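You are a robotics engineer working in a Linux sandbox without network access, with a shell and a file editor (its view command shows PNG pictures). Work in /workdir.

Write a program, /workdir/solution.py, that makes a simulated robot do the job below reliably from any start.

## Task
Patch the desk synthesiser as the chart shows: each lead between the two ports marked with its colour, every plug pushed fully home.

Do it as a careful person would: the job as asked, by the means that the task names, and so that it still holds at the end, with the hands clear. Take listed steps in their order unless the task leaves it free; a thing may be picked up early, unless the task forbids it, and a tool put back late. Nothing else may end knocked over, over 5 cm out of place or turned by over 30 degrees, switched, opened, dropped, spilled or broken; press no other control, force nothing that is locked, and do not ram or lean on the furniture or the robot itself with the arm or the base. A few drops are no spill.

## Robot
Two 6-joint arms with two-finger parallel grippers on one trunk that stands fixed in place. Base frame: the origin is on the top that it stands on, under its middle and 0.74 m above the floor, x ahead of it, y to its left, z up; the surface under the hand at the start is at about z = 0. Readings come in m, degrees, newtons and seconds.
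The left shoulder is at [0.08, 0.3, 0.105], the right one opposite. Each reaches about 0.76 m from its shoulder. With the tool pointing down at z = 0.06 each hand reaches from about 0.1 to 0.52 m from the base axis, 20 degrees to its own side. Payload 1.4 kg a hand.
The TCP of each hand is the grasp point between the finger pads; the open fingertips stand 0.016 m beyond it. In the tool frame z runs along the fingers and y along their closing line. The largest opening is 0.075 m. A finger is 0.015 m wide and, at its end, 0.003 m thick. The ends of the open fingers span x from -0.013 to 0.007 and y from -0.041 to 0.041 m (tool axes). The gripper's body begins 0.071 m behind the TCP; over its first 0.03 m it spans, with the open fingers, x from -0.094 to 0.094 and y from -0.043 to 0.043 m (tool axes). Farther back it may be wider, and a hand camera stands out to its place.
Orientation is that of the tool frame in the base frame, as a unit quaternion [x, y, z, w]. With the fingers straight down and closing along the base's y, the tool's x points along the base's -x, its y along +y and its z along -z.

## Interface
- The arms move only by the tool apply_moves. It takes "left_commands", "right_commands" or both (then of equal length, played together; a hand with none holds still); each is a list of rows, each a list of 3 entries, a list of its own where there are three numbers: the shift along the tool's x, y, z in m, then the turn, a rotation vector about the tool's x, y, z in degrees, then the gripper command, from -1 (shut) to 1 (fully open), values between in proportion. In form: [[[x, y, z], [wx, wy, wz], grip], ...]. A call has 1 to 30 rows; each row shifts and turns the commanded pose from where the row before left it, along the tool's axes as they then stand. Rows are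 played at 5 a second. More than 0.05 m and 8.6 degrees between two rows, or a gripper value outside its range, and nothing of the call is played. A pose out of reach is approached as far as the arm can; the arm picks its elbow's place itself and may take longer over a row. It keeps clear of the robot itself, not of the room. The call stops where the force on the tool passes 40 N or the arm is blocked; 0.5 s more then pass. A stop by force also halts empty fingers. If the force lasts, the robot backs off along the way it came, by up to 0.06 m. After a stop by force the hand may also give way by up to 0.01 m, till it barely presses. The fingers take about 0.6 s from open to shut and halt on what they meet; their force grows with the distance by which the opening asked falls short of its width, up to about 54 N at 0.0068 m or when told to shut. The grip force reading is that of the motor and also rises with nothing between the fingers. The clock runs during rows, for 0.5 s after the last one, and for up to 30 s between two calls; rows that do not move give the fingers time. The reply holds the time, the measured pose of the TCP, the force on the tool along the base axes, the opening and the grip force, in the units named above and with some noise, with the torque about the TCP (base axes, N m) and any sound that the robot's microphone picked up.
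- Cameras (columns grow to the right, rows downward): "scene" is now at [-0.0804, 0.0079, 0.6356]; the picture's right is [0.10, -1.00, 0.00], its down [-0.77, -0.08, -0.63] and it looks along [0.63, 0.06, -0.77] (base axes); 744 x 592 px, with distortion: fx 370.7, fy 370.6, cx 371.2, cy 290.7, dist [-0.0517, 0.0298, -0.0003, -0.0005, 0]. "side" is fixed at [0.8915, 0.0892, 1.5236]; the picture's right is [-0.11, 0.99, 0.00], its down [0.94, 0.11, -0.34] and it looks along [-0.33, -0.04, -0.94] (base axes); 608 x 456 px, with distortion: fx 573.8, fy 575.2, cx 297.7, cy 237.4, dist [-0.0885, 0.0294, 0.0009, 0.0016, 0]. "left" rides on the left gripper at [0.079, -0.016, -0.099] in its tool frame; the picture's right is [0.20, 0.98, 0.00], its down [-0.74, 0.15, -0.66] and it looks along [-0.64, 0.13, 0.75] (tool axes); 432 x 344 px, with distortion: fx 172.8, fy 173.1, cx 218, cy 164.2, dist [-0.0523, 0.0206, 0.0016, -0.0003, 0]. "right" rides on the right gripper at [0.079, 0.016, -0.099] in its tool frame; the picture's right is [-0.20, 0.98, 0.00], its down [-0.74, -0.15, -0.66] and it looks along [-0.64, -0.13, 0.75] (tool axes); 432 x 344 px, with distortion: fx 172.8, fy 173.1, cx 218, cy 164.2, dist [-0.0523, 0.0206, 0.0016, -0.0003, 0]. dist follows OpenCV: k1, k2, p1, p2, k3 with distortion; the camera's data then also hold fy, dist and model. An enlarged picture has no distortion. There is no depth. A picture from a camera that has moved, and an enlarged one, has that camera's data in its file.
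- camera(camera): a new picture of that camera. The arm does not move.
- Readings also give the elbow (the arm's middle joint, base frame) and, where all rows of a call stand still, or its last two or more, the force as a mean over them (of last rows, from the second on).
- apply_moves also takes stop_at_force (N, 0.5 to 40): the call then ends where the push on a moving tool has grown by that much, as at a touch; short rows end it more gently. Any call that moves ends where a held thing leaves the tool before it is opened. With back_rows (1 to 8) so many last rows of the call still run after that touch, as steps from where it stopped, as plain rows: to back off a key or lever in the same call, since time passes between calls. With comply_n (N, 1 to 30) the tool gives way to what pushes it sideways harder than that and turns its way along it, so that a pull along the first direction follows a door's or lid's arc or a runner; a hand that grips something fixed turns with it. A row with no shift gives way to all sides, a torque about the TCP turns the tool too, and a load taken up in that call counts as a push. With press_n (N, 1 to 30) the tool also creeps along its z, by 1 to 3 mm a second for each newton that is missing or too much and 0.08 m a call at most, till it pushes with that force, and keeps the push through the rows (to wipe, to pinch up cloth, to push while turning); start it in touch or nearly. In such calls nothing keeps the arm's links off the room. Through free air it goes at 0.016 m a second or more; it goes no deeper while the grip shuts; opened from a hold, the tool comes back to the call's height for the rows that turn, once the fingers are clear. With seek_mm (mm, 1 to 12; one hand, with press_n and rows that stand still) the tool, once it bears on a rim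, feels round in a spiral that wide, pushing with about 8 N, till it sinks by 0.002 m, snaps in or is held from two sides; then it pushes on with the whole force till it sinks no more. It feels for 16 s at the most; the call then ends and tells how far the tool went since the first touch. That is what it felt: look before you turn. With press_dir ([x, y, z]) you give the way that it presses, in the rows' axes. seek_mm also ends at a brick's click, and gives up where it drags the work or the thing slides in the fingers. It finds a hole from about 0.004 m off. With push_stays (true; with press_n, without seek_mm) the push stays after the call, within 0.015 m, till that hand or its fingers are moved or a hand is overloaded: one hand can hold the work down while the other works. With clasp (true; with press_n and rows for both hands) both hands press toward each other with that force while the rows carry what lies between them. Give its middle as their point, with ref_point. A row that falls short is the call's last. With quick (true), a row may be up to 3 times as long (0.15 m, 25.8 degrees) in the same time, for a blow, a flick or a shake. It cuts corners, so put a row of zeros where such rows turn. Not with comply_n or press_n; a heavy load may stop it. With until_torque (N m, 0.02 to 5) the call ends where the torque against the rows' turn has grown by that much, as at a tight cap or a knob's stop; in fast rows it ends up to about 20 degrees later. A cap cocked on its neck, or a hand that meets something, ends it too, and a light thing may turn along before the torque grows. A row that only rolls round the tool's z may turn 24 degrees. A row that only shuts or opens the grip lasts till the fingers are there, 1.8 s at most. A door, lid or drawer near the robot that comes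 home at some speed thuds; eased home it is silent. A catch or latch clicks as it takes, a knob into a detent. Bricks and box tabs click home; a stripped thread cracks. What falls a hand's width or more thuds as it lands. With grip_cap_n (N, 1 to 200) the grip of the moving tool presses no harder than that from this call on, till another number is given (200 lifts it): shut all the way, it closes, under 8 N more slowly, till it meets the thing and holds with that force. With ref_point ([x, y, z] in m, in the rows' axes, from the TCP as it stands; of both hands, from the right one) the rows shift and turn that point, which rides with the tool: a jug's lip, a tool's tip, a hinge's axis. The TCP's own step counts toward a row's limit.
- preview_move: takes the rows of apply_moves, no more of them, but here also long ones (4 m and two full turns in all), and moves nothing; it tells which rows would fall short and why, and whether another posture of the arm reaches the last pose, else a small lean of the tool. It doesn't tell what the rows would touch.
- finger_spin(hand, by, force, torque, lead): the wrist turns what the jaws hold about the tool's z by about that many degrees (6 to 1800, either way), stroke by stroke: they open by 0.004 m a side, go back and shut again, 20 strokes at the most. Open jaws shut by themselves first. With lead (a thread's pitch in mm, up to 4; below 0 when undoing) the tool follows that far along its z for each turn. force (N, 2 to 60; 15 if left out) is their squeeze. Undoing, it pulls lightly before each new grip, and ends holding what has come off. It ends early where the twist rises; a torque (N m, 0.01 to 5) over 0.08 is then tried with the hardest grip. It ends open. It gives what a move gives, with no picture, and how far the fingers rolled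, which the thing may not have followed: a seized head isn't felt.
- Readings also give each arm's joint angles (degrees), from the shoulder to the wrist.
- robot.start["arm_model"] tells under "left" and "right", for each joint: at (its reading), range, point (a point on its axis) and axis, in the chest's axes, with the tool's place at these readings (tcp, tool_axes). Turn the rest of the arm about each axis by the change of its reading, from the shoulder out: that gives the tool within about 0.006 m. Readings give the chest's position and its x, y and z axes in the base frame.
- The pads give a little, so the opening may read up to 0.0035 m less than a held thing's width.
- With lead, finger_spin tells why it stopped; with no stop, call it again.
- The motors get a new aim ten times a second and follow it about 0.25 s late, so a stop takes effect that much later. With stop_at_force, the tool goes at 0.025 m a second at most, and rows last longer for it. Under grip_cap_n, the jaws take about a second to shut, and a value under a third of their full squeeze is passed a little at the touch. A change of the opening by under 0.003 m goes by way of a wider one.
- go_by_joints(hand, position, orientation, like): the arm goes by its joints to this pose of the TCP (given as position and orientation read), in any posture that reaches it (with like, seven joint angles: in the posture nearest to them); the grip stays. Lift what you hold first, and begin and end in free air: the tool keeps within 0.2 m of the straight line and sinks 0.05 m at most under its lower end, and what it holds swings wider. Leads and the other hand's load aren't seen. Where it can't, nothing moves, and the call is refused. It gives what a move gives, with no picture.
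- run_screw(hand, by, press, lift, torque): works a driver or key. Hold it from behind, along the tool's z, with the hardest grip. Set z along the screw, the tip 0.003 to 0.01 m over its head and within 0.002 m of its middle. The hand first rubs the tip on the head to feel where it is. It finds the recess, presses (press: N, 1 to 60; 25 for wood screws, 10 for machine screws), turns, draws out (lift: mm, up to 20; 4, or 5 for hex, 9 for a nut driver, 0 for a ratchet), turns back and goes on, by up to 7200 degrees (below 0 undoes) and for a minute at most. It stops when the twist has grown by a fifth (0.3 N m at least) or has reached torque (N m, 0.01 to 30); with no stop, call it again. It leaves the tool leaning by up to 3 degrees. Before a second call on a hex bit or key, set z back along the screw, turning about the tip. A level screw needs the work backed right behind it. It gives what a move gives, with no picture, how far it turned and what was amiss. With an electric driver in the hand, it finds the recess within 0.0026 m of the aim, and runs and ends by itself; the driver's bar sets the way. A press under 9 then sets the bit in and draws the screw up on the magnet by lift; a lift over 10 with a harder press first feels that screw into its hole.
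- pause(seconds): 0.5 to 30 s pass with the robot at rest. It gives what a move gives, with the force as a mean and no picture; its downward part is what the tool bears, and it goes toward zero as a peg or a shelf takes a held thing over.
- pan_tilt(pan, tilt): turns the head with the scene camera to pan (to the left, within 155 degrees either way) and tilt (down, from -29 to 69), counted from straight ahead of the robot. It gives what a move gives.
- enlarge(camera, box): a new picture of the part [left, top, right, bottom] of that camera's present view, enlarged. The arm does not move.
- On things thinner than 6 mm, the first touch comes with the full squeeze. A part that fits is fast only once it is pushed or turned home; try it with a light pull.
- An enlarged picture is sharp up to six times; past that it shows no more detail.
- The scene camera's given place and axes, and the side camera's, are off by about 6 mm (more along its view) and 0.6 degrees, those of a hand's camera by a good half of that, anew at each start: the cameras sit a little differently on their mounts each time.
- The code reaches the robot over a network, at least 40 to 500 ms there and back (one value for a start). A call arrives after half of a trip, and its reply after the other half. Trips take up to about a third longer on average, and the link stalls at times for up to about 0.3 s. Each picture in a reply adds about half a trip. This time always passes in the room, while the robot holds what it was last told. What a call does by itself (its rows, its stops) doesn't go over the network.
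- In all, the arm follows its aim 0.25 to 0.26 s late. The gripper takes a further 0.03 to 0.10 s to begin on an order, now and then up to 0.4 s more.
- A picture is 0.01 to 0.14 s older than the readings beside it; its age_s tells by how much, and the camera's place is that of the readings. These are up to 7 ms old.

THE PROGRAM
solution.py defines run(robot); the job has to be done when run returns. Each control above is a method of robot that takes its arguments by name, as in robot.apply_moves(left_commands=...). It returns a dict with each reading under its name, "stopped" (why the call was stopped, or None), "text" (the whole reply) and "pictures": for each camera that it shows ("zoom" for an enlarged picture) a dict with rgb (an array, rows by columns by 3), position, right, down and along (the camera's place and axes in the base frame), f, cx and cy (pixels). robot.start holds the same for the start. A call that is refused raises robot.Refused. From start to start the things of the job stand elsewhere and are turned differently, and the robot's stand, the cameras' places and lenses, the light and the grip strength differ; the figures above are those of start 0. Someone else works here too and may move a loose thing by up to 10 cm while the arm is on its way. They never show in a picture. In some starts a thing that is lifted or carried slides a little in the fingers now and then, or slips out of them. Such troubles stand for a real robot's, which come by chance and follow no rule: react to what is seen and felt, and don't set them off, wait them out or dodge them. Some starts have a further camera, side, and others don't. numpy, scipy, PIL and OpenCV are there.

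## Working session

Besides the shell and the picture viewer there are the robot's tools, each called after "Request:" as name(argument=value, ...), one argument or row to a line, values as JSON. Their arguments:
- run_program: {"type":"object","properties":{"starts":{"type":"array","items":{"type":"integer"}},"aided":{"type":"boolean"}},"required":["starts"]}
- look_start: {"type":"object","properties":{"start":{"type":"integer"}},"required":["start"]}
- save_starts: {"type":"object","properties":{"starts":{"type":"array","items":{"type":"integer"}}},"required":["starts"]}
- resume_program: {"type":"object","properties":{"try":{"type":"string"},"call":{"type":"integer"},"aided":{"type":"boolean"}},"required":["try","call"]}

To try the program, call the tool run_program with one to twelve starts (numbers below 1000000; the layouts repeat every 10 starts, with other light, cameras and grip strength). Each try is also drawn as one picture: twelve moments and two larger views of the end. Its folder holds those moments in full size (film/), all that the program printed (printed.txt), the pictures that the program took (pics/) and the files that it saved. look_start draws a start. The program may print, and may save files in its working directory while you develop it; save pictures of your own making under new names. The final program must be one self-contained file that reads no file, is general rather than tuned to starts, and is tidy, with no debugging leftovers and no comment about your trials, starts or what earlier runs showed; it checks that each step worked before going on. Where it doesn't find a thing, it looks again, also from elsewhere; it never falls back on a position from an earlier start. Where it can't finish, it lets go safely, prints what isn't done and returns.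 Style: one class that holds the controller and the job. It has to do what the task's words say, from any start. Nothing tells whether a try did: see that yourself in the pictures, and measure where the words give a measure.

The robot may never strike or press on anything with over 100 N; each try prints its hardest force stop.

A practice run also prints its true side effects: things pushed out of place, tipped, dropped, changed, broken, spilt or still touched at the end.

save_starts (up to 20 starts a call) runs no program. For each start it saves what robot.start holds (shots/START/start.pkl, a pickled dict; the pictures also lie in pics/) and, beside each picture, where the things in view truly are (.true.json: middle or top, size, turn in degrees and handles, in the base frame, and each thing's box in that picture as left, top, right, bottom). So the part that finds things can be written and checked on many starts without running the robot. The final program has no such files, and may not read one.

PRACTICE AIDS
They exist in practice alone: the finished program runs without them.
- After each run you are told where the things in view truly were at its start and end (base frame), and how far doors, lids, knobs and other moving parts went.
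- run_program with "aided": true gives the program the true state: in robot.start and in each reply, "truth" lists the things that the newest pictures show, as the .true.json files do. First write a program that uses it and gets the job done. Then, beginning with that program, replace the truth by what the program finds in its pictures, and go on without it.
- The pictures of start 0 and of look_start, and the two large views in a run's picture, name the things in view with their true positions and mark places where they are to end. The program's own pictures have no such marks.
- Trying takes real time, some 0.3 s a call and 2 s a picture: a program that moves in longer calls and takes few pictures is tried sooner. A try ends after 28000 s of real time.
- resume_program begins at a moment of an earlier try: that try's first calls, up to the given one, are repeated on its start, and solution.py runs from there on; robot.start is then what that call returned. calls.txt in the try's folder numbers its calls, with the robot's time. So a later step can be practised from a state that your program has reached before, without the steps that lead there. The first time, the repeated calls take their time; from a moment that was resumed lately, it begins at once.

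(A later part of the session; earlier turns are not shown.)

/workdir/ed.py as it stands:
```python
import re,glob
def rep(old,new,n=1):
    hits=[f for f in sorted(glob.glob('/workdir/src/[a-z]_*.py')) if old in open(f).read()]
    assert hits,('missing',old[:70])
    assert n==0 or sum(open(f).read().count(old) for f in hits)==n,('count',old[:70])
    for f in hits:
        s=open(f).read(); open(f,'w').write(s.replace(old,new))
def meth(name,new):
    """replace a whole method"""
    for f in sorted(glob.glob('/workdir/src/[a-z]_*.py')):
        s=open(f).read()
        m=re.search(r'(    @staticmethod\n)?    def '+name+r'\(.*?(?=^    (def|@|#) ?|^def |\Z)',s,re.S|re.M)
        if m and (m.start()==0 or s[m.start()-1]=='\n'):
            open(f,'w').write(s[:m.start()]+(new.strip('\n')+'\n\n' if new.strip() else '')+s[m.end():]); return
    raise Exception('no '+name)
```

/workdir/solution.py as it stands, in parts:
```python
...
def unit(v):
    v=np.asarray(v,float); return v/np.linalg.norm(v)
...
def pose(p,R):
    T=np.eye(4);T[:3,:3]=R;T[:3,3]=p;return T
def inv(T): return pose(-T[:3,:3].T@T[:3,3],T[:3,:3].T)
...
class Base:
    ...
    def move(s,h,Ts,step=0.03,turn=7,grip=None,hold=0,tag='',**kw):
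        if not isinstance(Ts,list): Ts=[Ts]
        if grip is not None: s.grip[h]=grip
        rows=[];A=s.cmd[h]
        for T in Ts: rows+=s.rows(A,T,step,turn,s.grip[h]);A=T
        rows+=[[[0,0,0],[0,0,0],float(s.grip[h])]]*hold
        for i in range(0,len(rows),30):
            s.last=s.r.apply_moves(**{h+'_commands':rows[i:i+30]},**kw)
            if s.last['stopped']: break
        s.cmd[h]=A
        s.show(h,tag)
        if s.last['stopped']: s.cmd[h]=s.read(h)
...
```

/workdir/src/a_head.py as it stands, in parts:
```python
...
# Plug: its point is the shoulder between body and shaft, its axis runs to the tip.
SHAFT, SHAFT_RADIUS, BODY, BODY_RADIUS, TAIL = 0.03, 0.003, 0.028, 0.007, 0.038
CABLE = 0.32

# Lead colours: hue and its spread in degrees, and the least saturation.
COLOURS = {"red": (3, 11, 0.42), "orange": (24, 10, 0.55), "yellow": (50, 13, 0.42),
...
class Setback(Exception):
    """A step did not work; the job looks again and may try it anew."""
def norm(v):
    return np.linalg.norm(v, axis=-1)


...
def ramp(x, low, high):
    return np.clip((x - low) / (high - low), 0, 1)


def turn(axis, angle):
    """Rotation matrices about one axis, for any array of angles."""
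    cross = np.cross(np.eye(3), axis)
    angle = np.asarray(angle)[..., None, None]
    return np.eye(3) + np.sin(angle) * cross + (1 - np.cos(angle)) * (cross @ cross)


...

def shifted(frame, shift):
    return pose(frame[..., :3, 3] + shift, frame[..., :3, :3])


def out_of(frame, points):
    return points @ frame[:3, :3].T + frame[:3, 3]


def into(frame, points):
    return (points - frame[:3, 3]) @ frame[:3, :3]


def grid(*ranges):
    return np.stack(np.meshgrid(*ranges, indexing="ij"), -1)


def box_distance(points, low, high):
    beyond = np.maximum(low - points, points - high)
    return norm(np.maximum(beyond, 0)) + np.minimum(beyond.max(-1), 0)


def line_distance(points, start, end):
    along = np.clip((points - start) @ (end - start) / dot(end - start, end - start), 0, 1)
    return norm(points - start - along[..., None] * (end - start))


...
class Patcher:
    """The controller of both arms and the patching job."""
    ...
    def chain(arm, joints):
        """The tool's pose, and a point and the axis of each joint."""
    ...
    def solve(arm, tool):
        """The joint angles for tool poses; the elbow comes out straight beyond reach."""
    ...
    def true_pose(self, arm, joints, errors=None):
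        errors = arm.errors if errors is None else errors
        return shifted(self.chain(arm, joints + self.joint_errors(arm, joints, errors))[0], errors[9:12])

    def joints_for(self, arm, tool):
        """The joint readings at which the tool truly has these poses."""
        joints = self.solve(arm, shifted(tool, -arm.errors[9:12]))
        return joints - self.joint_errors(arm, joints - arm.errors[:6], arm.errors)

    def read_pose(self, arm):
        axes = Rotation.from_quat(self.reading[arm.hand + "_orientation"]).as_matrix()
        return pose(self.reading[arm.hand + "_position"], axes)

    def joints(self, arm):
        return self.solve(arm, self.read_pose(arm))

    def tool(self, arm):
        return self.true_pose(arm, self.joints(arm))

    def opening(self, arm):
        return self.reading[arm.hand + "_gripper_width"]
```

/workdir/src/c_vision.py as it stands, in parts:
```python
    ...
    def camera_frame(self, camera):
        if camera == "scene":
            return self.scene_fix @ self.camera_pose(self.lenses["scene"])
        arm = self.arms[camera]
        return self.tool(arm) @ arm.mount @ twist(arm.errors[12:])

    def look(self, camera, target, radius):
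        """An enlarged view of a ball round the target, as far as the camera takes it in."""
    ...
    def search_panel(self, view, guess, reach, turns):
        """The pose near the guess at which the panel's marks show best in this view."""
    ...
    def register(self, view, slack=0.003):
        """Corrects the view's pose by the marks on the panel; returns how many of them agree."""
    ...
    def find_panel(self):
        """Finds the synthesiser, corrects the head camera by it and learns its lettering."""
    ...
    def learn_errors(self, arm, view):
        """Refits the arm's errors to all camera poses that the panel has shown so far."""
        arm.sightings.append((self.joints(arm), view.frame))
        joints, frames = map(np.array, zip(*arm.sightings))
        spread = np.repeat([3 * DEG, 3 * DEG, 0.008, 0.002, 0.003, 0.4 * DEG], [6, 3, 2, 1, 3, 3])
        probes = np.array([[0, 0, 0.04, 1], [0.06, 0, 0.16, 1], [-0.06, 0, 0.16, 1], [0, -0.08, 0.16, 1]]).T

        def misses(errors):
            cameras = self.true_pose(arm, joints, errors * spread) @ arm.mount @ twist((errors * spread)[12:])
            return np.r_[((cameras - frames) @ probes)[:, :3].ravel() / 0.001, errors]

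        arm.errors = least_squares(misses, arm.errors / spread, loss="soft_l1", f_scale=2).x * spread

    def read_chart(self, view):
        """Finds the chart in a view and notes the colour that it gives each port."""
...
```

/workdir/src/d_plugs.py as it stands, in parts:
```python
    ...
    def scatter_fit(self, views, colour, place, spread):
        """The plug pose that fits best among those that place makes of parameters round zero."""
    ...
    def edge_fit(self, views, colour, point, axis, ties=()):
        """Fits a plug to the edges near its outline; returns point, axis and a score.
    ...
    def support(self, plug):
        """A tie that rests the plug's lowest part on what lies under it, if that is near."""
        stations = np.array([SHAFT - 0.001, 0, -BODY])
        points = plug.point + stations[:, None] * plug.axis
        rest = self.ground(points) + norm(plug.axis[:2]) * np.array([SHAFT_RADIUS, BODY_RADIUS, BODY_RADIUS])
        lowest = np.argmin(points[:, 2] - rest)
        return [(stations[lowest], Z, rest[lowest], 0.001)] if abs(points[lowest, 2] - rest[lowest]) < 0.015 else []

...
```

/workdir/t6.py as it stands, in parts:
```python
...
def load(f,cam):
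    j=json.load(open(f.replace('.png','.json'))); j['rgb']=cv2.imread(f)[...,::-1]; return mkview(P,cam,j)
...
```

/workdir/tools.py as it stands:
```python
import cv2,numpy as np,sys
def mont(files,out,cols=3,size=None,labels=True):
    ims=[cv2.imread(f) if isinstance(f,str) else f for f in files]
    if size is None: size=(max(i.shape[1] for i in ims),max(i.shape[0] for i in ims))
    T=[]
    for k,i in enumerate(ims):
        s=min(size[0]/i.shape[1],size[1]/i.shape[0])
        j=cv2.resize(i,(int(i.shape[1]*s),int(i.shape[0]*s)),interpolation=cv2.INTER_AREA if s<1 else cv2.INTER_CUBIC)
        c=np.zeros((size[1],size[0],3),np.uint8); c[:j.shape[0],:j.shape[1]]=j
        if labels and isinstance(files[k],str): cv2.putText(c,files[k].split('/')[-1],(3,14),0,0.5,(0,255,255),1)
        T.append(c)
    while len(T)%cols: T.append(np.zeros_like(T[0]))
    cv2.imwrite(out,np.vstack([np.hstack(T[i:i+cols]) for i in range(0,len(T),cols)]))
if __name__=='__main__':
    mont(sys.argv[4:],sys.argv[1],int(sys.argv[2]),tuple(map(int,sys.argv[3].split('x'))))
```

```bash
cd /workdir && python3 - <<'E'
from ed import *
rep('0.03, 0.003, 0.028, 0.007, 0.038','0.03, 0.0031, 0.028, 0.007, 0.038')
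rep('''CABLE = 0.32
''','''CABLE = 0.32
PINCH = np.array([-0.002, 0, 0.0095])  # where the fingers hold the middle of a plug's body
''')
meth('joints','''
    def joints(self, arm):
        """The joints as read, less the play by which the first one trails its motor."""
        joints = self.solve(arm, self.read_pose(arm))
        joints[0] -= 0.16 * DEG * np.tanh((self.solve(arm, arm.command)[0] - joints[0]) / (0.1 * DEG))
        return joints
''')
rep("np.repeat([3 * DEG, 3 * DEG, 0.008, 0.002, 0.003, 0.4 * DEG], [6, 3, 2, 1, 3, 3])","np.repeat([2 * DEG, 0.01, 0.002, 0.003, 0.005, 0.4 * DEG], [9, 2, 1, 2, 1, 3])")
rep("[:, :3].ravel() / 0.001, errors]","[:, :3].ravel() / 0.0007, errors]")
rep('''def shifted(''','''def aimed(heading, lean):
    """Tool axes with the fingers leaning from straight down toward a heading, the camera behind them."""
    return turn(Z, heading) @ turn(Y, np.pi - np.asarray(lean))


def shifted(''')
E
cat > src/b_motion.py <<'E'
    # Motion

    def play(self, arm, path, step=0.04, swing=8 * DEG):
        """Sends the arm along straight pieces between sets of joint angles."""
        corners, poses = [self.solve(arm, arm.command), *path], [arm.command]
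        for start, end in zip(corners, corners[1:]):
            probe = self.chain(arm, np.linspace(start, end, 11))[0]
            hops = np.linalg.inv(probe[:-1]) @ probe[1:]
            need = max(norm(hops[:, :3, 3]).max() / step, Rotation.from_matrix(hops[:, :3, :3]).magnitude().max() / swing)
            poses.extend(self.chain(arm, np.linspace(start, end, int(10 * need) + 2)[1:])[0])
        hops = np.linalg.inv(poses[:-1]) @ poses[1:]
        turns = Rotation.from_matrix(hops[:, :3, :3]).as_rotvec(degrees=True)
        rows = [[hop[:3, 3].tolist(), vector.tolist(), arm.grip] for hop, vector in zip(hops, turns)]
        arm.command = poses[-1]
        for first in range(0, len(rows), 30):
            self.send(arm, rows[first:first + 30])

    def send(self, arm, rows, **options):
        self.reading = self.robot.apply_moves(**{arm.hand + "_commands": rows}, **options)
        if self.reading["stopped"]:
            for each in self.arms.values():
                each.command = self.read_pose(each)
            raise Setback(f"the {arm.hand} arm was stopped: {self.reading['stopped']}")

    def set_fingers(self, arm, opening):
        arm.grip = float(2 * opening / 0.075 - 1)
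        self.send(arm, [[[0, 0, 0], [0, 0, 0], arm.grip]] * 2)

    def steer(self, arm, now, goal, give=1.0):
        """One step that moves the command by what the tool lacks, never far past where it is."""
        lack = Rotation.from_matrix(goal[:3, :3] @ now[:3, :3].T).as_rotvec()
        axes = Rotation.from_rotvec(lack).as_matrix() @ arm.command[:3, :3]
        wish = self.solve(arm, pose(arm.command[:3, 3] + goal[:3, 3] - now[:3, 3], axes))
        there, lead = self.joints_for(arm, goal), give * np.array([1.2, 1.5, 1.8, 2.5, 2.5, 2]) * DEG
        self.play(arm, [np.clip(wish, there - lead, there + lead)], 0.008, 3 * DEG)

    def settle(self, arm, goal, tolerance, tries=6):
        for _ in range(tries):
            if norm(self.tool(arm)[:3, 3] - goal[:3, 3]) < tolerance:
                break
            self.steer(arm, self.tool(arm), goal)
        return norm(self.tool(arm)[:3, 3] - goal[:3, 3])

    def glide(self, arm, goal, step=0.012):
        """Moves the tool along a straight line."""
        start = self.tool(arm)
        change = Rotation.from_matrix(start[:3, :3].T @ goal[:3, :3]).as_rotvec()
        shares = np.linspace(0, 1, 4)[1:, None]
        poses = pose(start[:3, 3] + shares * (goal - start)[:3, 3],
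                     start[:3, :3] @ Rotation.from_rotvec(shares * change).as_matrix())
        self.play(arm, np.clip(self.joints_for(arm, poses), JOINT_LOW, JOINT_HIGH), step, 4 * DEG)

    def travel(self, arm, goal):
        """Moves to a set of joint angles by a short way that keeps clear of things."""
        start = self.joints(arm)
        shares = np.linspace(0, 1, 25)
        bends = np.sin(np.pi * shares[:, None] * [1, 2, 3]) / [1, 1.5, 3]
        line = start + shares[:, None] * (goal - start)
        ends = self.clearance(arm, line[[0, -1]], self.opening(arm), arm.held)
        room = np.minimum(0.035, np.minimum(ends[0] + 0.12 * shares, ends[1] + 0.12 * shares[::-1]) - 0.002)
        best, spread = np.zeros((1, 3, 6)), np.array([5, 7, 9, 12, 12, 12]) * DEG
        for _ in range(8):
            paths = np.clip(line + bends @ best, JOINT_LOW, JOINT_HIGH)
            tools = self.true_pose(arm, paths)
            lack = np.maximum(room - self.clearance(arm, paths, self.opening(arm), arm.held), 0)
            trouble = (lack * (1 + lack / 0.01) + self.brush(arm, paths) + self.strain(arm, tools)).sum(1)
            length = (norm(np.diff(tools[..., :3, 3], axis=1)) + 0.05 * norm(np.diff(paths, axis=1))).sum(1)
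            order = np.argsort(10 * trouble + length)
            if len(best) == 1 and trouble[0] < 0.003:
                break
            keep = best[order[:4]]
            best = np.r_[keep, keep[self.random.integers(len(keep), size=36)] + self.random.normal(size=(36, 3, 6)) * spread]
            spread = spread * 0.72
        self.play(arm, paths[order[0], 2::2], *((0.02, 6 * DEG) if arm.held else ()))

    def rest(self, arm):
        """Draws the arm back to its own side, out of the head camera's way."""
        joints = np.array([0, -12, 82, 70, 0, 0]) * DEG
        if abs(self.joints(arm) - joints).max() > 4 * DEG:
            self.travel(arm, joints)

    # Keeping clear

    @staticmethod
    def hand_balls(arm, opening):
        """Balls (x, y, z, radius) that fill the fingers, the gripper and its camera."""
        balls = [(0.085, -0.017 * arm.side, -0.106, 0.02), (-0.044, 0, -0.12, 0.034), (-0.044, 0, -0.166, 0.04)]
        balls += [(x, -0.2 * x * arm.side, -0.108, 0.008) for x in (0.01, 0.03, 0.05)]
        balls += [(x, y, -0.08, 0.021) for x in (-0.075, -0.044, -0.013) for y in (-0.026, 0.026)]
        for back in (0.002, 0.009, 0.02, 0.035, 0.055):
            radius = 0.0015 + 0.14 * back
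            for x in np.linspace(0.007 - radius, 1.5 * radius - 0.006 - 1.1 * back, 2 + int(back / 0.02)):
                balls += [(x, side * (opening / 2 + radius), 0.016 - back, radius) for side in (-1, 1)]
        return np.array(balls)

    def clearance(self, arm, joints, opening, skip=None, tips=True):
        """The least gap between the hand, with what it holds, and the things on the desk."""
        tools, balls = self.true_pose(arm, joints), self.hand_balls(arm, opening)
        if arm.held and tips:
            balls = np.r_[balls, [[*arm.grasp.point + t * arm.grasp.axis, 0.005] for t in (0, 0.013, 0.026)]]
        points = (balls[:, :3] @ np.swapaxes(tools[..., :3, :3], -1, -2) + tools[..., None, :3, 3]).astype("f4")
        local = into(self.synth, points)
        gaps = np.minimum(points[..., 2], box_distance(into(self.mat, points), [-0.18, -0.405, -1], [0.163, 0.405, -0.046]))
        gaps = np.minimum(gaps, box_distance(local, [-0.128, -0.15, -1], [0.08, 0.15, 0]))
        if not tips:
            gaps = gaps + 0.008 * ramp(balls[:, 2], -0.07, -0.01)
        mirrored = np.dstack([local[..., 0], abs(local[..., 1]), local[..., 2]]).reshape(local.shape)
        gaps = np.minimum(gaps, box_distance(mirrored, [-0.132, 0.15, -1], [0.084, 0.162, 0.004]))
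        gaps = np.minimum(gaps, box_distance(mirrored, [-0.114, -1, -1], [-0.094, 0.126, 0.017]))
        if self.chart is not None:
            gaps = np.minimum(gaps, self.chart_distance(points))
        for plug in self.plugs:
            if plug is not skip and plug.point is not None and all(plug is not each.held for each in self.arms.values()):
                gaps = np.minimum(gaps, line_distance(points, plug.point + 0.023 * plug.axis,
                                                      plug.point - TAIL * plug.axis) - BODY_RADIUS)
        other = next(each for each in self.arms.values() if each is not arm)
        tool, links, _ = self.chain(other, self.joints(other))
        gaps = np.minimum(gaps, line_distance(points, links[3], tool[:3, 3]) - 0.09)
        return (gaps - balls[:, 3]).min(-1)

    def chart_distance(self, points):
        return box_distance(into(self.chart, points), [-0.305, -0.21, -0.004], [0, 0.21, 0])

    def brush(self, arm, joints):
        """How far the upper arm or the forearm would reach into the chart."""
        if self.chart is None:
            return np.zeros(joints.shape[:-1])
        links = self.chain(arm, joints + arm.errors[:6])[1] + arm.errors[9:12]
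        shares = np.linspace(0, 1, 14)[:, None]
        points = np.concatenate([links[..., i:i + 1, :] * (1 - shares) + links[..., i + 1:i + 2, :] * shares
                                 for i in (1, 2)], -2)
        radii = np.tile(0.028 + 0.06 * (shares[:, 0] - 0.45) ** 2, 2)
        return np.maximum(radii - self.chart_distance(points), 0).max(-1)

    def strain(self, arm, tools):
        """How much too high, or too far from its other end, a held plug would be."""
        if not arm.held:
            return 0
        tails = (tools @ np.append(arm.grasp.point - (TAIL + 0.015) * arm.grasp.axis, 1))[..., :3]
        mate = arm.held.mate
        excess = 0.3 * np.maximum(tails[..., 2] - 0.2, 0)
        if mate.point is not None:
            span = norm(tails - mate.point + (TAIL + 0.015) * mate.axis)
            allowed = np.maximum(CABLE - 0.08, np.maximum(span[..., :1], span[..., -1:]))
            excess = excess + np.maximum(span - allowed, 0)
        return excess

E
cat > src/e_plan.py <<'E'
    # Choosing postures

    @staticmethod
    def grasp_pose(point, axis, slant, approach):
        """The tool pose that holds a plug from the approach direction, its axis slant off the fingers."""
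        sin, cos = np.sin(slant)[..., None], np.cos(slant)[..., None]
        x, z = sin * axis - cos * approach, cos * axis + sin * approach
        axes = np.stack([x, np.cross(z, x), z], -1)
        return pose(point - axis * BODY / 2 - axes @ PINCH, axes)

    def awkwardness(self, arm, tools, opening, skip):
        """A cost of tool poses for nearness to joint limits and to things; infinite if impossible."""
        joints = self.joints_for(arm, tools)
        raised = self.joints_for(arm, shifted(tools, 0.045 * Z))
        margin = np.minimum(np.minimum(joints, raised) - JOINT_LOW, JOINT_HIGH - np.maximum(joints, raised))
        margin = (margin * [1, 1, 0.4, 1, 1, 1]).min(-1)
        cost = np.full(margin.shape, np.inf)
        able = margin > 3 * DEG
        gap = self.clearance(arm, joints[able], opening, skip, tips=False)
        brush = np.maximum(self.brush(arm, joints[able]), self.brush(arm, raised[able]))
        cost[able] = (2 * ramp(margin[able], 14 * DEG, 3 * DEG) ** 2 + 3 * ramp(gap, 0.012, 0.003) ** 2
                      + 500 * brush + np.where(gap < 0.003, np.inf, 0))
        return cost

    @staticmethod
    def approaches(axis, angles):
        """Directions square to a plug: round a standing one, or to either side of straight down."""
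        first = X if axis[2] < -0.95 else -Z
        return turn(-axis, angles) @ unit(first - (first @ axis) * axis)

    def pick_options(self, arm, plug, slants):
        """For each slant, the cost and the approach angle of the best way to take the plug."""
        standing = plug.axis[2] < -0.95
        reach = 180 if standing else 20 + 100 * plug.axis[2] ** 2
        angles = np.linspace(-reach, reach, 61 if standing else 11) * DEG
        tools = self.grasp_pose(plug.point, plug.axis, slants[:, None], self.approaches(plug.axis, angles))
        cost = self.awkwardness(arm, tools, 0.028, plug) + 20 * tools[..., 2, 1] ** 2
        return cost.min(1), angles[cost.argmin(1)]

    def entry_options(self, arm, plug, port, slants):
        """For each slant, the cost and the heading of the best way to start the plug into the port."""
        headings = np.arange(-180, 180, 5) * DEG
        hole = out_of(self.synth, PORTS[port])
        tools = self.grasp_pose(hole + 0.012 * Z, -Z, slants[:, None], self.approaches(-Z, headings))
        in_line = abs(unit(tools[..., :2, 2]) @ unit(hole - self.camera_frame("scene")[:3, 3])[:2])
        cost = self.awkwardness(arm, tools, 0.028, plug) + 2 * in_line ** 2
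        return cost.min(1), headings[cost.argmin(1)]

E
cat > src/f_steps.py <<'E'
    # Getting ready

    def viewpoints(self, arm, target, distance, elevations):
        """Postures from which the hand's camera sees the target clear of the fingers, and their costs."""
        tries = grid(np.arange(-180, 180, 15), elevations, np.arange(-60, 61, 20)).reshape(-1, 3) * DEG
        axes = turn(Z, tries[:, 0]) @ turn(Y, np.pi / 2 + tries[:, 1]) @ turn(Z, tries[:, 2]) @ turn(Y, 15 * DEG)
        sight = axes @ turn(Y, -15 * DEG) @ Z
        tools = pose(target - distance * sight - axes @ arm.mount[:3, 3], axes)
        joints = self.joints_for(arm, tools)
        joints = joints[((joints > JOINT_LOW + 6 * DEG) & (joints < JOINT_HIGH - 6 * DEG)).all(1)]
        able = (self.clearance(arm, joints, 0.03) > 0.04) & (self.brush(arm, joints) == 0) & (joints[:, 2] > 25 * DEG)
        if self.chart is None:
            able &= (-arm.side * joints[:, 0] < 16 * DEG) & (self.chain(arm, joints)[1][:, 4, 0] > 0.33)
        return joints[able]

    def calibrate(self, arm):
        """Looks at the panel from unlike postures to learn where the hand truly is."""
        options = np.concatenate([self.viewpoints(arm, self.synth[:3, 3], distance, [25, 40, 55, 70])
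                                  for distance in (0.22, 0.27, 0.32)])
        visited = [self.joints(arm)]
        while len(arm.sightings) < 7:
            if len(visited) > 14 or not len(options):
                raise Setback(f"the {arm.hand} hand's camera does not make out the panel")
            visited.append(options[np.argmax(norm((options[:, None] - visited) * [2, 2, 1, 1, 1, 1]).min(1))])
            self.travel(arm, visited[-1])
            view = self.look(arm.hand, self.synth[:3, 3], 0.11)
            if len(arm.sightings) < 4:
                seen = self.search_panel(view, self.synth, 0.05, np.arange(-8, 9, 2) * DEG)
                view.frame = self.synth @ np.linalg.inv(seen) @ view.frame
            if self.register(view, 0.01) >= 4 and self.register(view) >= 10:
                self.learn_errors(arm, view)

    def study_chart(self):
        middle = np.array([0.19, 0, 0.13])
        for attempt in range(6):
            arm = self.arms["left" if attempt % 2 else "right"]
            options = np.concatenate([self.viewpoints(arm, middle, distance, [10, 20, 30, 40])
                                      for distance in (0.32, 0.37, 0.42)])
            eyes = (self.true_pose(arm, options) @ arm.mount)[:, :3, 3]
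            order = np.argsort(-unit(eyes - middle) @ SHEET_AXES[:, 2])[attempt // 2 * 3:]
            if len(order):
                self.travel(arm, options[order[0]])
                done = self.read_chart(self.look(arm.hand, middle - 0.05 * Y, 0.15 + 0.02 * attempt))
                self.rest(arm)
                if done:
                    return
        raise Setback("the chart could not be read")

    def prepare(self):
        self.find_panel()
        for arm in self.arms.values():
            arm.grip = -0.2
            self.rest(arm)
        for arm in self.arms.values():
            self.calibrate(arm)
            self.rest(arm)
        self.study_chart()
        for colour in self.wanted:
            ends = [SimpleNamespace(colour=colour, point=None, axis=None, port=None, home=False) for _ in range(2)]
            ends[0].mate, ends[1].mate = ends[::-1]
            self.plugs += ends

    # Handling a plug

    def close_views(self, arm, target, radius=0.045):
        return [self.look(camera, target, radius) for camera in (arm.hand, "scene")]

    def refit(self, views, plug, slack):
        """Fits the plug anew, near where it was thought to be."""
        def place(tries):
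            return plug.point + tries[:, :3], unit(plug.axis + tries[:, 3:])

        fit = self.edge_fit(views, plug.colour, *self.scatter_fit(views, plug.colour, place, np.repeat([slack, 30 * slack], 3)))
        return self.edge_fit(views, plug.colour, fit.point, fit.axis, self.support(fit))

    def pick(self, arm, plug, slant, angle):
        def grasp():
            return self.grasp_pose(plug.point, plug.axis, slant, self.approaches(plug.axis, angle))

        arm.grip = -0.2
        self.travel(arm, self.joints_for(arm, shifted(grasp(), 0.04 * Z)))
        fit = self.refit(self.close_views(arm, plug.point), plug, 0.004)
        if fit.score < 0.35:
            raise Setback(f"a {plug.colour} plug is no longer where it was")
        plug.point, plug.axis = fit.point, fit.axis
        self.glide(arm, shifted(grasp(), 0.012 * Z))
        self.steer(arm, self.tool(arm), shifted(grasp(), 0.008 * Z))
        self.settle(arm, grasp(), 0.001, 3)
        self.set_fingers(arm, 0)
        if not 0.0105 < self.opening(arm) < 0.015:
            raise Setback(f"the {plug.colour} plug is not between the fingers")
        tool = self.tool(arm)
        arm.held = plug
        arm.grasp = SimpleNamespace(point=into(tool, plug.point) * [1, 0, 1], axis=unit(plug.axis @ tool[:3, :3] * [1, 0, 1]))
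        self.glide(arm, shifted(tool, 0.045 * Z))

    def sight_held(self, arm, hole=None):
        """Measures how the plug sits in the fingers; near a hole, also the tool's error there."""
        tool, grasp = self.tool(arm), arm.grasp
        if hole is None:
            views = [self.look(arm.hand, out_of(tool, grasp.point), 0.05)]
        else:
            views = self.close_views(arm, hole + 0.02 * Z, 0.055)
            self.register(views[0])
        fix = views[0].frame @ np.linalg.inv(self.camera_frame(arm.hand))
        tool = fix @ tool

        def place(tries):
            axes = turn(Y, tries[:, 3]) @ grasp.axis
            return out_of(tool, self.middle(grasp) + tries[:, :3] + axes * BODY / 2), axes @ tool[:3, :3].T

        across = tool[:3, 1]
        ties = [(station, across, across @ tool[:3, 3], 0.001) for station in (0, -BODY)]
        start = self.scatter_fit(views, arm.held.colour, place, np.array([0.002, 0.0007, 0.002, 0.06]))
        fit = self.edge_fit(views, arm.held.colour, *start, ties)
        arm.grasp = SimpleNamespace(point=into(tool, fit.point), axis=fit.axis @ tool[:3, :3])
        return fix

    def upright(self, arm, tip, heading):
        """The tool pose that stands the held plug upright with its tip at a place."""
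        grasp = arm.grasp
        axes = aimed(heading, np.arctan2(grasp.axis[0], grasp.axis[2]))
        return pose(tip - axes @ (grasp.point + SHAFT * grasp.axis), axes)

E
cat > dev.py <<'E'


import pickle as _pk, time as _time, os as _os, traceback as _tb
np.set_printoptions(precision=4,suppress=True,linewidth=250)
_log=open('log.txt','w'); _t0=_time.time()
def log(*a):
    _log.write(' '.join(str(x) for x in a)+'\n'); _log.flush()
class _Spy:
    def __init__(s,r): s.r=r; s.start=r.start; s.Refused=r.Refused; s.n=0; s.truth=None
    def __getattr__(s,k):
        def f(**kw):
            out=getattr(s.r,k)(**kw); s.n+=1
            if out.get('truth'): s.truth=out['truth']
            if k=='apply_moves':
                extra=[l for l in out['text'].split('\n') if l.strip() and not l.startswith(('left_','right_','chest','head','time','stops so far')) and 'allow a turn' not in l]
                if extra: log('      TEXT',s.n,extra)
            return out
        return f
def _truth(self,colour,near=None):
    t=[x for x in self.robot.truth or [] if x['name']==colour+' patch plug']
    if near is not None: t=sorted(t,key=lambda x:norm(np.array(x['centre'])-near))[:1]
    return [(list(map(float,x['centre'])),x.get('tilt')) for x in t]
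def _wrap(name,after=None,before=None):
    f=getattr(Patcher,name,None)
    if f is None: return
    def g(self,*a,**k):
        if before: before(self,*a,**k)
        r=f(self,*a,**k)
        if after: after(self,r,*a,**k)
        return r
    setattr(Patcher,name,g)
def _short(x):
    if hasattr(x,'hand'): return x.hand
    if hasattr(x,'mate'): return f'{x.colour}@{x.point} ax {None if x.axis is None else x.axis.round(2)} port {x.port}'
    if isinstance(x,float): return round(x/DEG)
    return x
def _stamp(self): return '[#%d t%.0f r%.0f]'%(self.robot.n,self.reading['time'],_time.time()-_t0)
for _n in ('calibrate','study_chart','pick','enter','seat','press','survey','lay','let_go','take','check_seat','regrip'):
    _wrap(_n,before=lambda self,*a,_n=_n,**k: log(_stamp(self),_n,*map(_short,a)))
def _looked(self,v,*a): v.n=self.robot.n
_wrap('look',_looked)
_wrap('register',lambda self,r,v,*a: log('      reg',v.n,r,(1000*((v.frame-v.f0)@[0,0,.125,1])[:3]).round(1)),lambda self,v,*a: setattr(v,'f0',v.frame))
_wrap('read_chart',lambda self,r,v: (log('chart',v.n,r,self.wanted,None if self.chart is None else (self.chart[:3,3],self.chart[0,1]/DEG)),_dump(self,'chart',[v],None)))
_os.makedirs('fits',exist_ok=True)
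def _state(self): return {k:v for k,v in self.__dict__.items() if k not in('robot','reading','lenses','marks')}
def _dump(self,kind,views,args):
    vs=[SimpleNamespace(**{k:x for k,x in v.__dict__.items() if k not in('rgb','layers')}) for v in views]
    _dump.k=getattr(_dump,'k',0)+1
    _pk.dump((kind,vs,args,self.robot.truth,_state(self)),open('fits/%04d_%s_%d.pkl'%(self.robot.n,kind,_dump.k),'wb'))
def _fit(f): return f'c {f.point-0.004*f.axis} ax {f.axis.round(2)} tilt {np.degrees(np.arccos(-f.axis[2])):.0f} sc {f.body:.2f} {f.shaft:.2f}'
_depth=[0]
def _edge(self,f,views,colour,point,axis,ties=(),**k):
    if not _depth[0]:
        log('      fit',[v.n for v in views],_fit(f),_truth(self,colour,f.point)); _dump(self,'fit',views,(colour,point,axis,ties,[f]))
_wrap('edge_fit',_edge)
def _spotted(self,r,views,colour,*a):
    _depth[0]=0; log('   spot',[v.n for v in views],colour,_truth(self,colour)); [log('      ',_fit(f)) for f in r]; _dump(self,'spot',views,(colour,*a,r))
_wrap('spot_plugs',_spotted,lambda *a: _depth.__setitem__(0,1))
def _steered(self,r,arm,now,goal,*a):
    T=self.tool(arm); h=arm.hand
    log('        steer',self.robot.n,(1000*(goal-now)[:3,3]).round(1),'moved',(1000*(T-self._was)[:3,3]).round(1),'lag',((self.solve(arm,arm.command)-self.joints(arm))/DEG).round(1),'F',self.reading[h+'_ft_force'])
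_wrap('steer',_steered,lambda self,arm,*a: setattr(self,'_was',self.tool(arm)))
_wrap('set_fingers',lambda self,r,arm,*a,**k: log('      fingers',self.robot.n,a,self.opening(arm),self.reading[arm.hand+'_grasp_force']))
def save(self,name):
    d=dict(self.__dict__); d.pop('robot'); _pk.dump(d,open(f'state_{name}.pkl','wb')); log(_stamp(self),'SAVED',name)
def restore(robot,path):
    P=Patcher.__new__(Patcher); P.__dict__.update(_pk.load(open(path,'rb'))); P.robot=_Spy(robot)
    return P
E
cat > x1.py <<'E'
def run(robot):
    P=Patcher(_Spy(robot)); P.prepare()
    for a in P.arms.values(): log((a.errors[:9]/DEG).round(1),(a.errors[9:15]*1000).round(1),(a.errors[15:]/DEG).round(2))
    log(P.synth[:3,3]); save(P,'prep')
E
cat src/[a-z]_*.py dev.py x1.py > solution.py
```

```text
(no output)
```

Request:
run_program(
  starts=[0,1,5],
  aided=true,
)

```text
start 0: the program crashed; ended at 137 s after 39 calls; force stops 0; side effects: none; picture: runs/010_start0/film.png
truly, at the start (base frame, m): green synthesiser lead middle [0.339, -0.416, 0.003]; green patch plug middle [0.451, -0.425, 0.007], turned 63.0 degrees; green patch plug middle [0.435, -0.47, 0.007], turned -102.0 degrees; red synthesiser lead middle [0.518, -0.301, 0.012]; red patch plug middle [0.494, -0.192, 0.016], turned 136.0 degrees; red patch plug middle [0.542, -0.192, 0.016], turned 34.0 degrees; yellow synthesiser lead middle [0.398, -0.301, 0.012]; yellow patch plug middle [0.374, -0.192, 0.016], turned 134.0 degrees; yellow patch plug middle [0.422, -0.192, 0.016], turned 49.0 degrees; blue synthesiser lead middle [0.518, 0.341, 0.012]; blue patch plug middle [0.542, 0.232, 0.016], turned -33.0 degrees; blue patch plug middle [0.494, 0.232, 0.016], turned -132.0 degrees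; white synthesiser lead middle [0.208, 0.456, 0.003]; white patch plug middle [0.283, 0.539, 0.007], turned 102.0 degrees; white patch plug middle [0.311, 0.5, 0.007], turned -30.0 degrees; orange synthesiser lead middle [0.398, 0.341, 0.012]
truly, at the end (base frame, m): green synthesiser lead middle [0.339, -0.416, 0.003]; green patch plug middle [0.451, -0.425, 0.007], turned 63.0 degrees; green patch plug middle [0.435, -0.47, 0.007], turned -102.0 degrees; red synthesiser lead middle [0.518, -0.301, 0.012]; red patch plug middle [0.494, -0.192, 0.016], turned 136.0 degrees; red patch plug middle [0.542, -0.192, 0.016], turned 34.0 degrees; yellow synthesiser lead middle [0.398, -0.301, 0.012]; yellow patch plug middle [0.374, -0.192, 0.016], turned 134.0 degrees; yellow patch plug middle [0.422, -0.192, 0.016], turned 49.0 degrees; blue synthesiser lead middle [0.518, 0.341, 0.012]; blue patch plug middle [0.542, 0.232, 0.016], turned -33.0 degrees; blue patch plug middle [0.494, 0.232, 0.016], turned -132.0 degrees; white synthesiser lead middle [0.208, 0.456, 0.003]; white patch plug middle [0.283, 0.539, 0.007], turned 102.0 degrees; white patch plug middle [0.311, 0.5, 0.007], turned -30.0 degrees; orange synthesiser lead middle [0.398, 0.341, 0.012]
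Traceback (most recent call last):
  File "solution.py", line 999, in run
    P=Patcher(_Spy(robot)); P.prepare()
                            ~~~~~~~~~^^
  File "solution.py", line 862, in prepare
    self.study_chart()
    ~~~~~~~~~~~~~~~~^^
  File "solution.py", line 957, in g
    r=f(self,*a,**k)
  File "solution.py", line 852, in study_chart
    raise Setback("the chart could not be read")
<run_path>.Setback: the chart could not be read

start 1: the program crashed; ended at 70 s after 29 calls; force stops 1, the hardest at 41 N; side effects: none; picture: runs/010_start1/film.png
truly, at the start (base frame, m): green synthesiser lead middle [0.344, -0.442, 0.003]; green patch plug middle [0.454, -0.455, 0.007], turned 47.0 degrees; green patch plug middle [0.439, -0.501, 0.007], turned -85.0 degrees; red synthesiser lead middle [0.522, -0.288, 0.012]; red patch plug middle [0.498, -0.179, 0.016], turned 155.0 degrees; red patch plug middle [0.546, -0.179, 0.016], turned 25.0 degrees; yellow synthesiser lead middle [0.402, -0.288, 0.012]; yellow patch plug middle [0.378, -0.178, 0.016], turned 148.0 degrees; yellow patch plug middle [0.426, -0.178, 0.016], turned 32.0 degrees; blue synthesiser lead middle [0.523, 0.355, 0.012]; blue patch plug middle [0.547, 0.245, 0.016], turned -25.0 degrees; blue patch plug middle [0.499, 0.245, 0.016], turned -149.0 degrees; white synthesiser lead middle [0.342, 0.575, 0.003]; white patch plug middle [0.449, 0.543, 0.007], turned 38.0 degrees; white patch plug middle [0.426, 0.501, 0.007], turned -95.0 degrees; orange synthesiser lead middle [0.403, 0.355, 0.012]
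truly, at the end (base frame, m): green synthesiser lead middle [0.344, -0.442, 0.003]; green patch plug middle [0.454, -0.455, 0.007], turned 47.0 degrees; green patch plug middle [0.439, -0.501, 0.007], turned -85.0 degrees; red synthesiser lead middle [0.522, -0.288, 0.012]; red patch plug middle [0.498, -0.179, 0.016], turned 155.0 degrees; red patch plug middle [0.546, -0.179, 0.016], turned 25.0 degrees; yellow synthesiser lead middle [0.402, -0.288, 0.012]; yellow patch plug middle [0.378, -0.178, 0.016], turned 148.0 degrees; yellow patch plug middle [0.426, -0.178, 0.016], turned 32.0 degrees; blue synthesiser lead middle [0.523, 0.355, 0.012]; blue patch plug middle [0.547, 0.245, 0.016], turned -25.0 degrees; blue patch plug middle [0.499, 0.245, 0.016], turned -149.0 degrees; white synthesiser lead middle [0.342, 0.575, 0.003]; white patch plug middle [0.449, 0.543, 0.007], turned 38.0 degrees; white patch plug middle [0.426, 0.501, 0.007], turned -95.0 degrees; orange synthesiser lead middle [0.403, 0.355, 0.012]
Traceback (most recent call last):
  File "solution.py", line 999, in run
    P=Patcher(_Spy(robot)); P.prepare()
                            ~~~~~~~~~^^
  File "solution.py", line 860, in prepare
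    self.calibrate(arm)
    ~~~~~~~~~~~~~~^^^^^
  File "solution.py", line 957, in g
    r=f(self,*a,**k)
  File "solution.py", line 830, in calibrate
    self.travel(arm, visited[-1])
    ~~~~~~~~~~~^^^^^^^^^^^^^^^^^^
  File "solution.py", line 294, in travel
    self.play(arm, paths[order[0], 2::2], *((0.02, 6 * DEG) if arm.held else ()))
    ~~~~~~~~~^^^^^^^^^^^^^^^^^^^^^^^^^^^^^^^^^^^^^^^^^^^^^^^^^^^^^^^^^^^^^^^^^^^^
  File "solution.py", line 236, in play
    self.send(arm, rows[first:first + 30])
    ~~~~~~~~~^^^^^^^^^^^^^^^^^^^^^^^^^^^^^
  File "solution.py", line 243, in send
    raise Setback(f"the {arm.hand} arm was stopped: {self.reading['stopped']}")
<run_path>.Setback: the left arm was stopped: stopped in row 6 (left hand): the force on the tool passed its limit at 41 N (the readings are from after the stop); the commanded pose is now the measured one

start 5: the program crashed; ended at 139 s after 47 calls; force stops 0; side effects: none; picture: runs/010_start5/film.png
truly, at the start (base frame, m): green synthesiser lead middle [0.14, -0.508, 0.003]; green patch plug middle [0.247, -0.541, 0.007], turned 37.0 degrees; green patch plug middle [0.223, -0.583, 0.007], turned -95.0 degrees; red synthesiser lead middle [0.518, -0.401, 0.012]; red patch plug middle [0.494, -0.292, 0.016], turned 155.0 degrees; red patch plug middle [0.542, -0.292, 0.016], turned 25.0 degrees; yellow synthesiser lead middle [0.398, -0.401, 0.012]; yellow patch plug middle [0.374, -0.292, 0.016], turned 148.0 degrees; yellow patch plug middle [0.422, -0.292, 0.016], turned 32.0 degrees; blue synthesiser lead middle [0.518, 0.241, 0.012]; blue patch plug middle [0.542, 0.132, 0.016], turned -24.0 degrees; blue patch plug middle [0.494, 0.132, 0.016], turned -149.0 degrees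; white synthesiser lead middle [0.306, 0.388, 0.003]; white patch plug middle [0.416, 0.404, 0.007], turned 63.0 degrees; white patch plug middle [0.413, 0.356, 0.007], turned -70.0 degrees; orange synthesiser lead middle [0.398, 0.241, 0.012]
truly, at the end (base frame, m): green synthesiser lead middle [0.14, -0.508, 0.003]; green patch plug middle [0.247, -0.541, 0.007], turned 37.0 degrees; green patch plug middle [0.223, -0.583, 0.007], turned -95.0 degrees; red synthesiser lead middle [0.518, -0.401, 0.012]; red patch plug middle [0.494, -0.292, 0.016], turned 155.0 degrees; red patch plug middle [0.542, -0.292, 0.016], turned 25.0 degrees; yellow synthesiser lead middle [0.398, -0.401, 0.012]; yellow patch plug middle [0.374, -0.292, 0.016], turned 148.0 degrees; yellow patch plug middle [0.422, -0.292, 0.016], turned 32.0 degrees; blue synthesiser lead middle [0.518, 0.241, 0.012]; blue patch plug middle [0.542, 0.132, 0.016], turned -24.0 degrees; blue patch plug middle [0.494, 0.132, 0.016], turned -149.0 degrees; white synthesiser lead middle [0.306, 0.388, 0.003]; white patch plug middle [0.416, 0.404, 0.007], turned 63.0 degrees; white patch plug middle [0.413, 0.356, 0.007], turned -70.0 degrees; orange synthesiser lead middle [0.398, 0.241, 0.012]
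Traceback (most recent call last):
  File "solution.py", line 999, in run
    P=Patcher(_Spy(robot)); P.prepare()
                            ~~~~~~~~~^^
  File "solution.py", line 862, in prepare
    self.study_chart()
    ~~~~~~~~~~~~~~~~^^
  File "solution.py", line 957, in g
    r=f(self,*a,**k)
  File "solution.py", line 852, in study_chart
    raise Setback("the chart could not be read")
<run_path>.Setback: the chart could not be read
```

```bash
cd /workdir && cat runs/010_start0/log.txt; grep -v reg runs/010_start[15]/log.txt | cut -d: -f2-; tail -3 runs/010_start0/calls.txt; ls runs/010_start0/pics | tail -3
```

```text
      reg 4 15 [ 0.8 -3.2  1.1]
[#6 t17 r13] calibrate left
      reg 8 25 [-9.9 -9.3 -0.2]
      reg 8 24 [-0. -0. -0.]
      reg 11 24 [ 2.9 -2.  -0.9]
      reg 11 24 [ 0. -0.  0.]
      reg 13 32 [-2.6  4.3 -0.1]
      reg 13 32 [ 0.  0. -0.]
      reg 15 22 [ 2.4 -1.5 -1.5]
      reg 15 22 [-0. -0. -0.]
      reg 17 32 [-0.3  0.4  0.3]
      reg 17 32 [-0.  0.  0.]
      reg 20 28 [-0.9 -0.5 -0.1]
      reg 20 28 [-0. -0.  0.]
      reg 22 26 [0.6 0.4 0.7]
      reg 22 26 [ 0. -0. -0.]
[#23 t79 r57] calibrate right
      reg 25 31 [ 3.8  7.2 -2.9]
      reg 25 31 [ 0.  0. -0.]
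      reg 27 31 [ 2.3  4.8 -0. ]
      reg 27 31 [ 0.  0. -0.]
      reg 29 27 [-0.7 -0.4 -0.4]
      reg 29 27 [ 0.  0. -0.]
      reg 31 34 [ 0.4  0.1 -0. ]
      reg 31 34 [-0. -0.  0.]
      reg 33 32 [-0.  -0.9 -0.5]
      reg 33 32 [-0. -0.  0.]
      reg 35 25 [-0.3  1.  -0.5]
      reg 35 25 [0. 0. 0.]
      reg 37 25 [-0.6  0.2 -0.3]
      reg 37 25 [-0. -0.  0.]
[#39 t137 r93] study_chart
[#6 t15 r13] calibrate left
      TEXT 16 ["left hand out of reach, approached as far as the arm can: row 7 (row 7: the arm would meet the robot's body; short by 0.008 m and 1.0 degrees)"]
      TEXT 17 ["left hand out of reach, approached as far as the arm can: row 1 (row 1: the arm would meet the robot's body; short by 0.024 m and 6.0 degrees)"]
      TEXT 19 ["left hand out of reach, approached as far as the arm can: row 1 (row 1: the arm would meet the robot's body; short by 0.034 m and 6.0 degrees)"]
      TEXT 22 ['left hand out of reach, approached as far as the arm can: row 8 (row 8: joint 3 at its end (1 is at the shoulder); short by 0.012 m and 5.0 degrees)', 'the left forearm leant on something, up to 6 N']
      TEXT 25 ['left hand out of reach, approached as far as the arm can: row 7 (row 7: joint 3 at its end (1 is at the shoulder); short by 0.003 m and 1.0 degrees)']
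      TEXT 28 ['left hand out of reach, approached as far as the arm can: row 4 (row 4: joint 4 at its end (1 is at the shoulder); short by 0.007 m and 2.0 degrees)']
      TEXT 29 ['left hand out of reach, approached as far as the arm can: row 6 (row 6: joint 3 at its end (1 is at the shoulder); short by 0.027 m and 4.0 degrees)', 'stopped in row 6 (left hand): the force on the tool passed its limit at 41 N (the readings are from after the stop); the commanded pose is now the measured one']
[#10 t18 r19] calibrate left
[#27 t73 r56] calibrate right
[#47 t139 r97] study_chart
37 128.2 s enlarge
38 135.6 s apply_moves
39 136.7 s apply_moves
051_zoom.png
054_zoom.json
054_zoom.png
```

```bash
cd /workdir && python3 tools.py tmp/m.png 4 420x335 runs/010_start1/film/0[2-9]*; for f in runs/010_start1/pics/0[1-3]*zoom.json; do echo $f $(cat $f | tr -d ' \n'| cut -c1-140); done; sed -n 1,20p runs/010_start1/calls.txt | tr '\n' ';'
```

```text
runs/010_start1/pics/011_zoom.json {"position":[0.4378,0.2895,0.1683],"right":[0.8787,-0.1493,0.4533],"down":[-0.4493,0.0619,0.8913],"along":[-0.1611,-0.9869,-0.0127],"f":373.
runs/010_start1/pics/014_zoom.json {"position":[0.3834,0.2326,0.1441],"right":[0.5031,0.5241,-0.6872],"down":[0.6277,0.3249,0.7073],"along":[0.594,-0.7873,-0.1656],"f":334.6,"
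runs/010_start1/pics/017_zoom.json {"position":[0.331,0.104,0.2328],"right":[-0.5441,0.6766,-0.4961],"down":[0.4134,0.7308,0.5432],"along":[0.7301,0.0904,-0.6773],"f":330.7,"c
runs/010_start1/pics/021_zoom.json {"position":[0.2622,0.2156,0.1677],"right":[-0.085,0.5422,-0.8359],"down":[0.4041,0.7857,0.4685],"along":[0.9107,-0.298,-0.2859],"f":407.7,"
runs/010_start1/pics/025_zoom.json {"position":[0.1545,0.2801,0.1046],"right":[0.404,0.7978,-0.4476],"down":[0.3547,0.3143,0.8805],"along":[0.8432,-0.5145,-0.156],"f":608.5,"c
runs/010_start1/pics/028_zoom.json {"position":[0.1875,0.2746,0.1742],"right":[0.7012,0.6614,0.2663],"down":[-0.2411,-0.1315,0.9616],"along":[0.671,-0.7384,0.0673],"f":554.1,"
runs/010_start1/pics/032_zoom.json {"position":[0.2404,0.3306,0.1423],"right":[-0.272,0.94,0.2058],"down":[-0.4156,-0.3077,0.8559],"along":[0.8679,0.1473,0.4744],"f":263.5,"cx
runs/010_start1/pics/036_zoom.json {"position":[0.2956,0.4243,0.0841],"right":[-0.0832,0.737,0.6707],"down":[-0.4451,-0.6297,0.6367],"along":[0.8916,-0.2455,0.3804],"f":385.5,
1 1.2 s pan_tilt;2 1.4 s camera;3 1.7 s enlarge;4 3.0 s enlarge;5 9.3 s apply_moves;6 15.2 s apply_moves;7 21.6 s apply_moves;8 21.8 s enlarge;9 29.2 s apply_moves;10 29.4 s enlarge;11 36.2 s apply_moves;12 36.4 s enlarge;13 43.8 s apply_moves;14 46.2 s apply_moves;15 46.4 s enlarge;16 49.4 s apply_moves;17 50.3 s apply_moves;18 50.5 s enlarge;19 52.0 s apply_moves;20 54.1 s apply_moves;
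```

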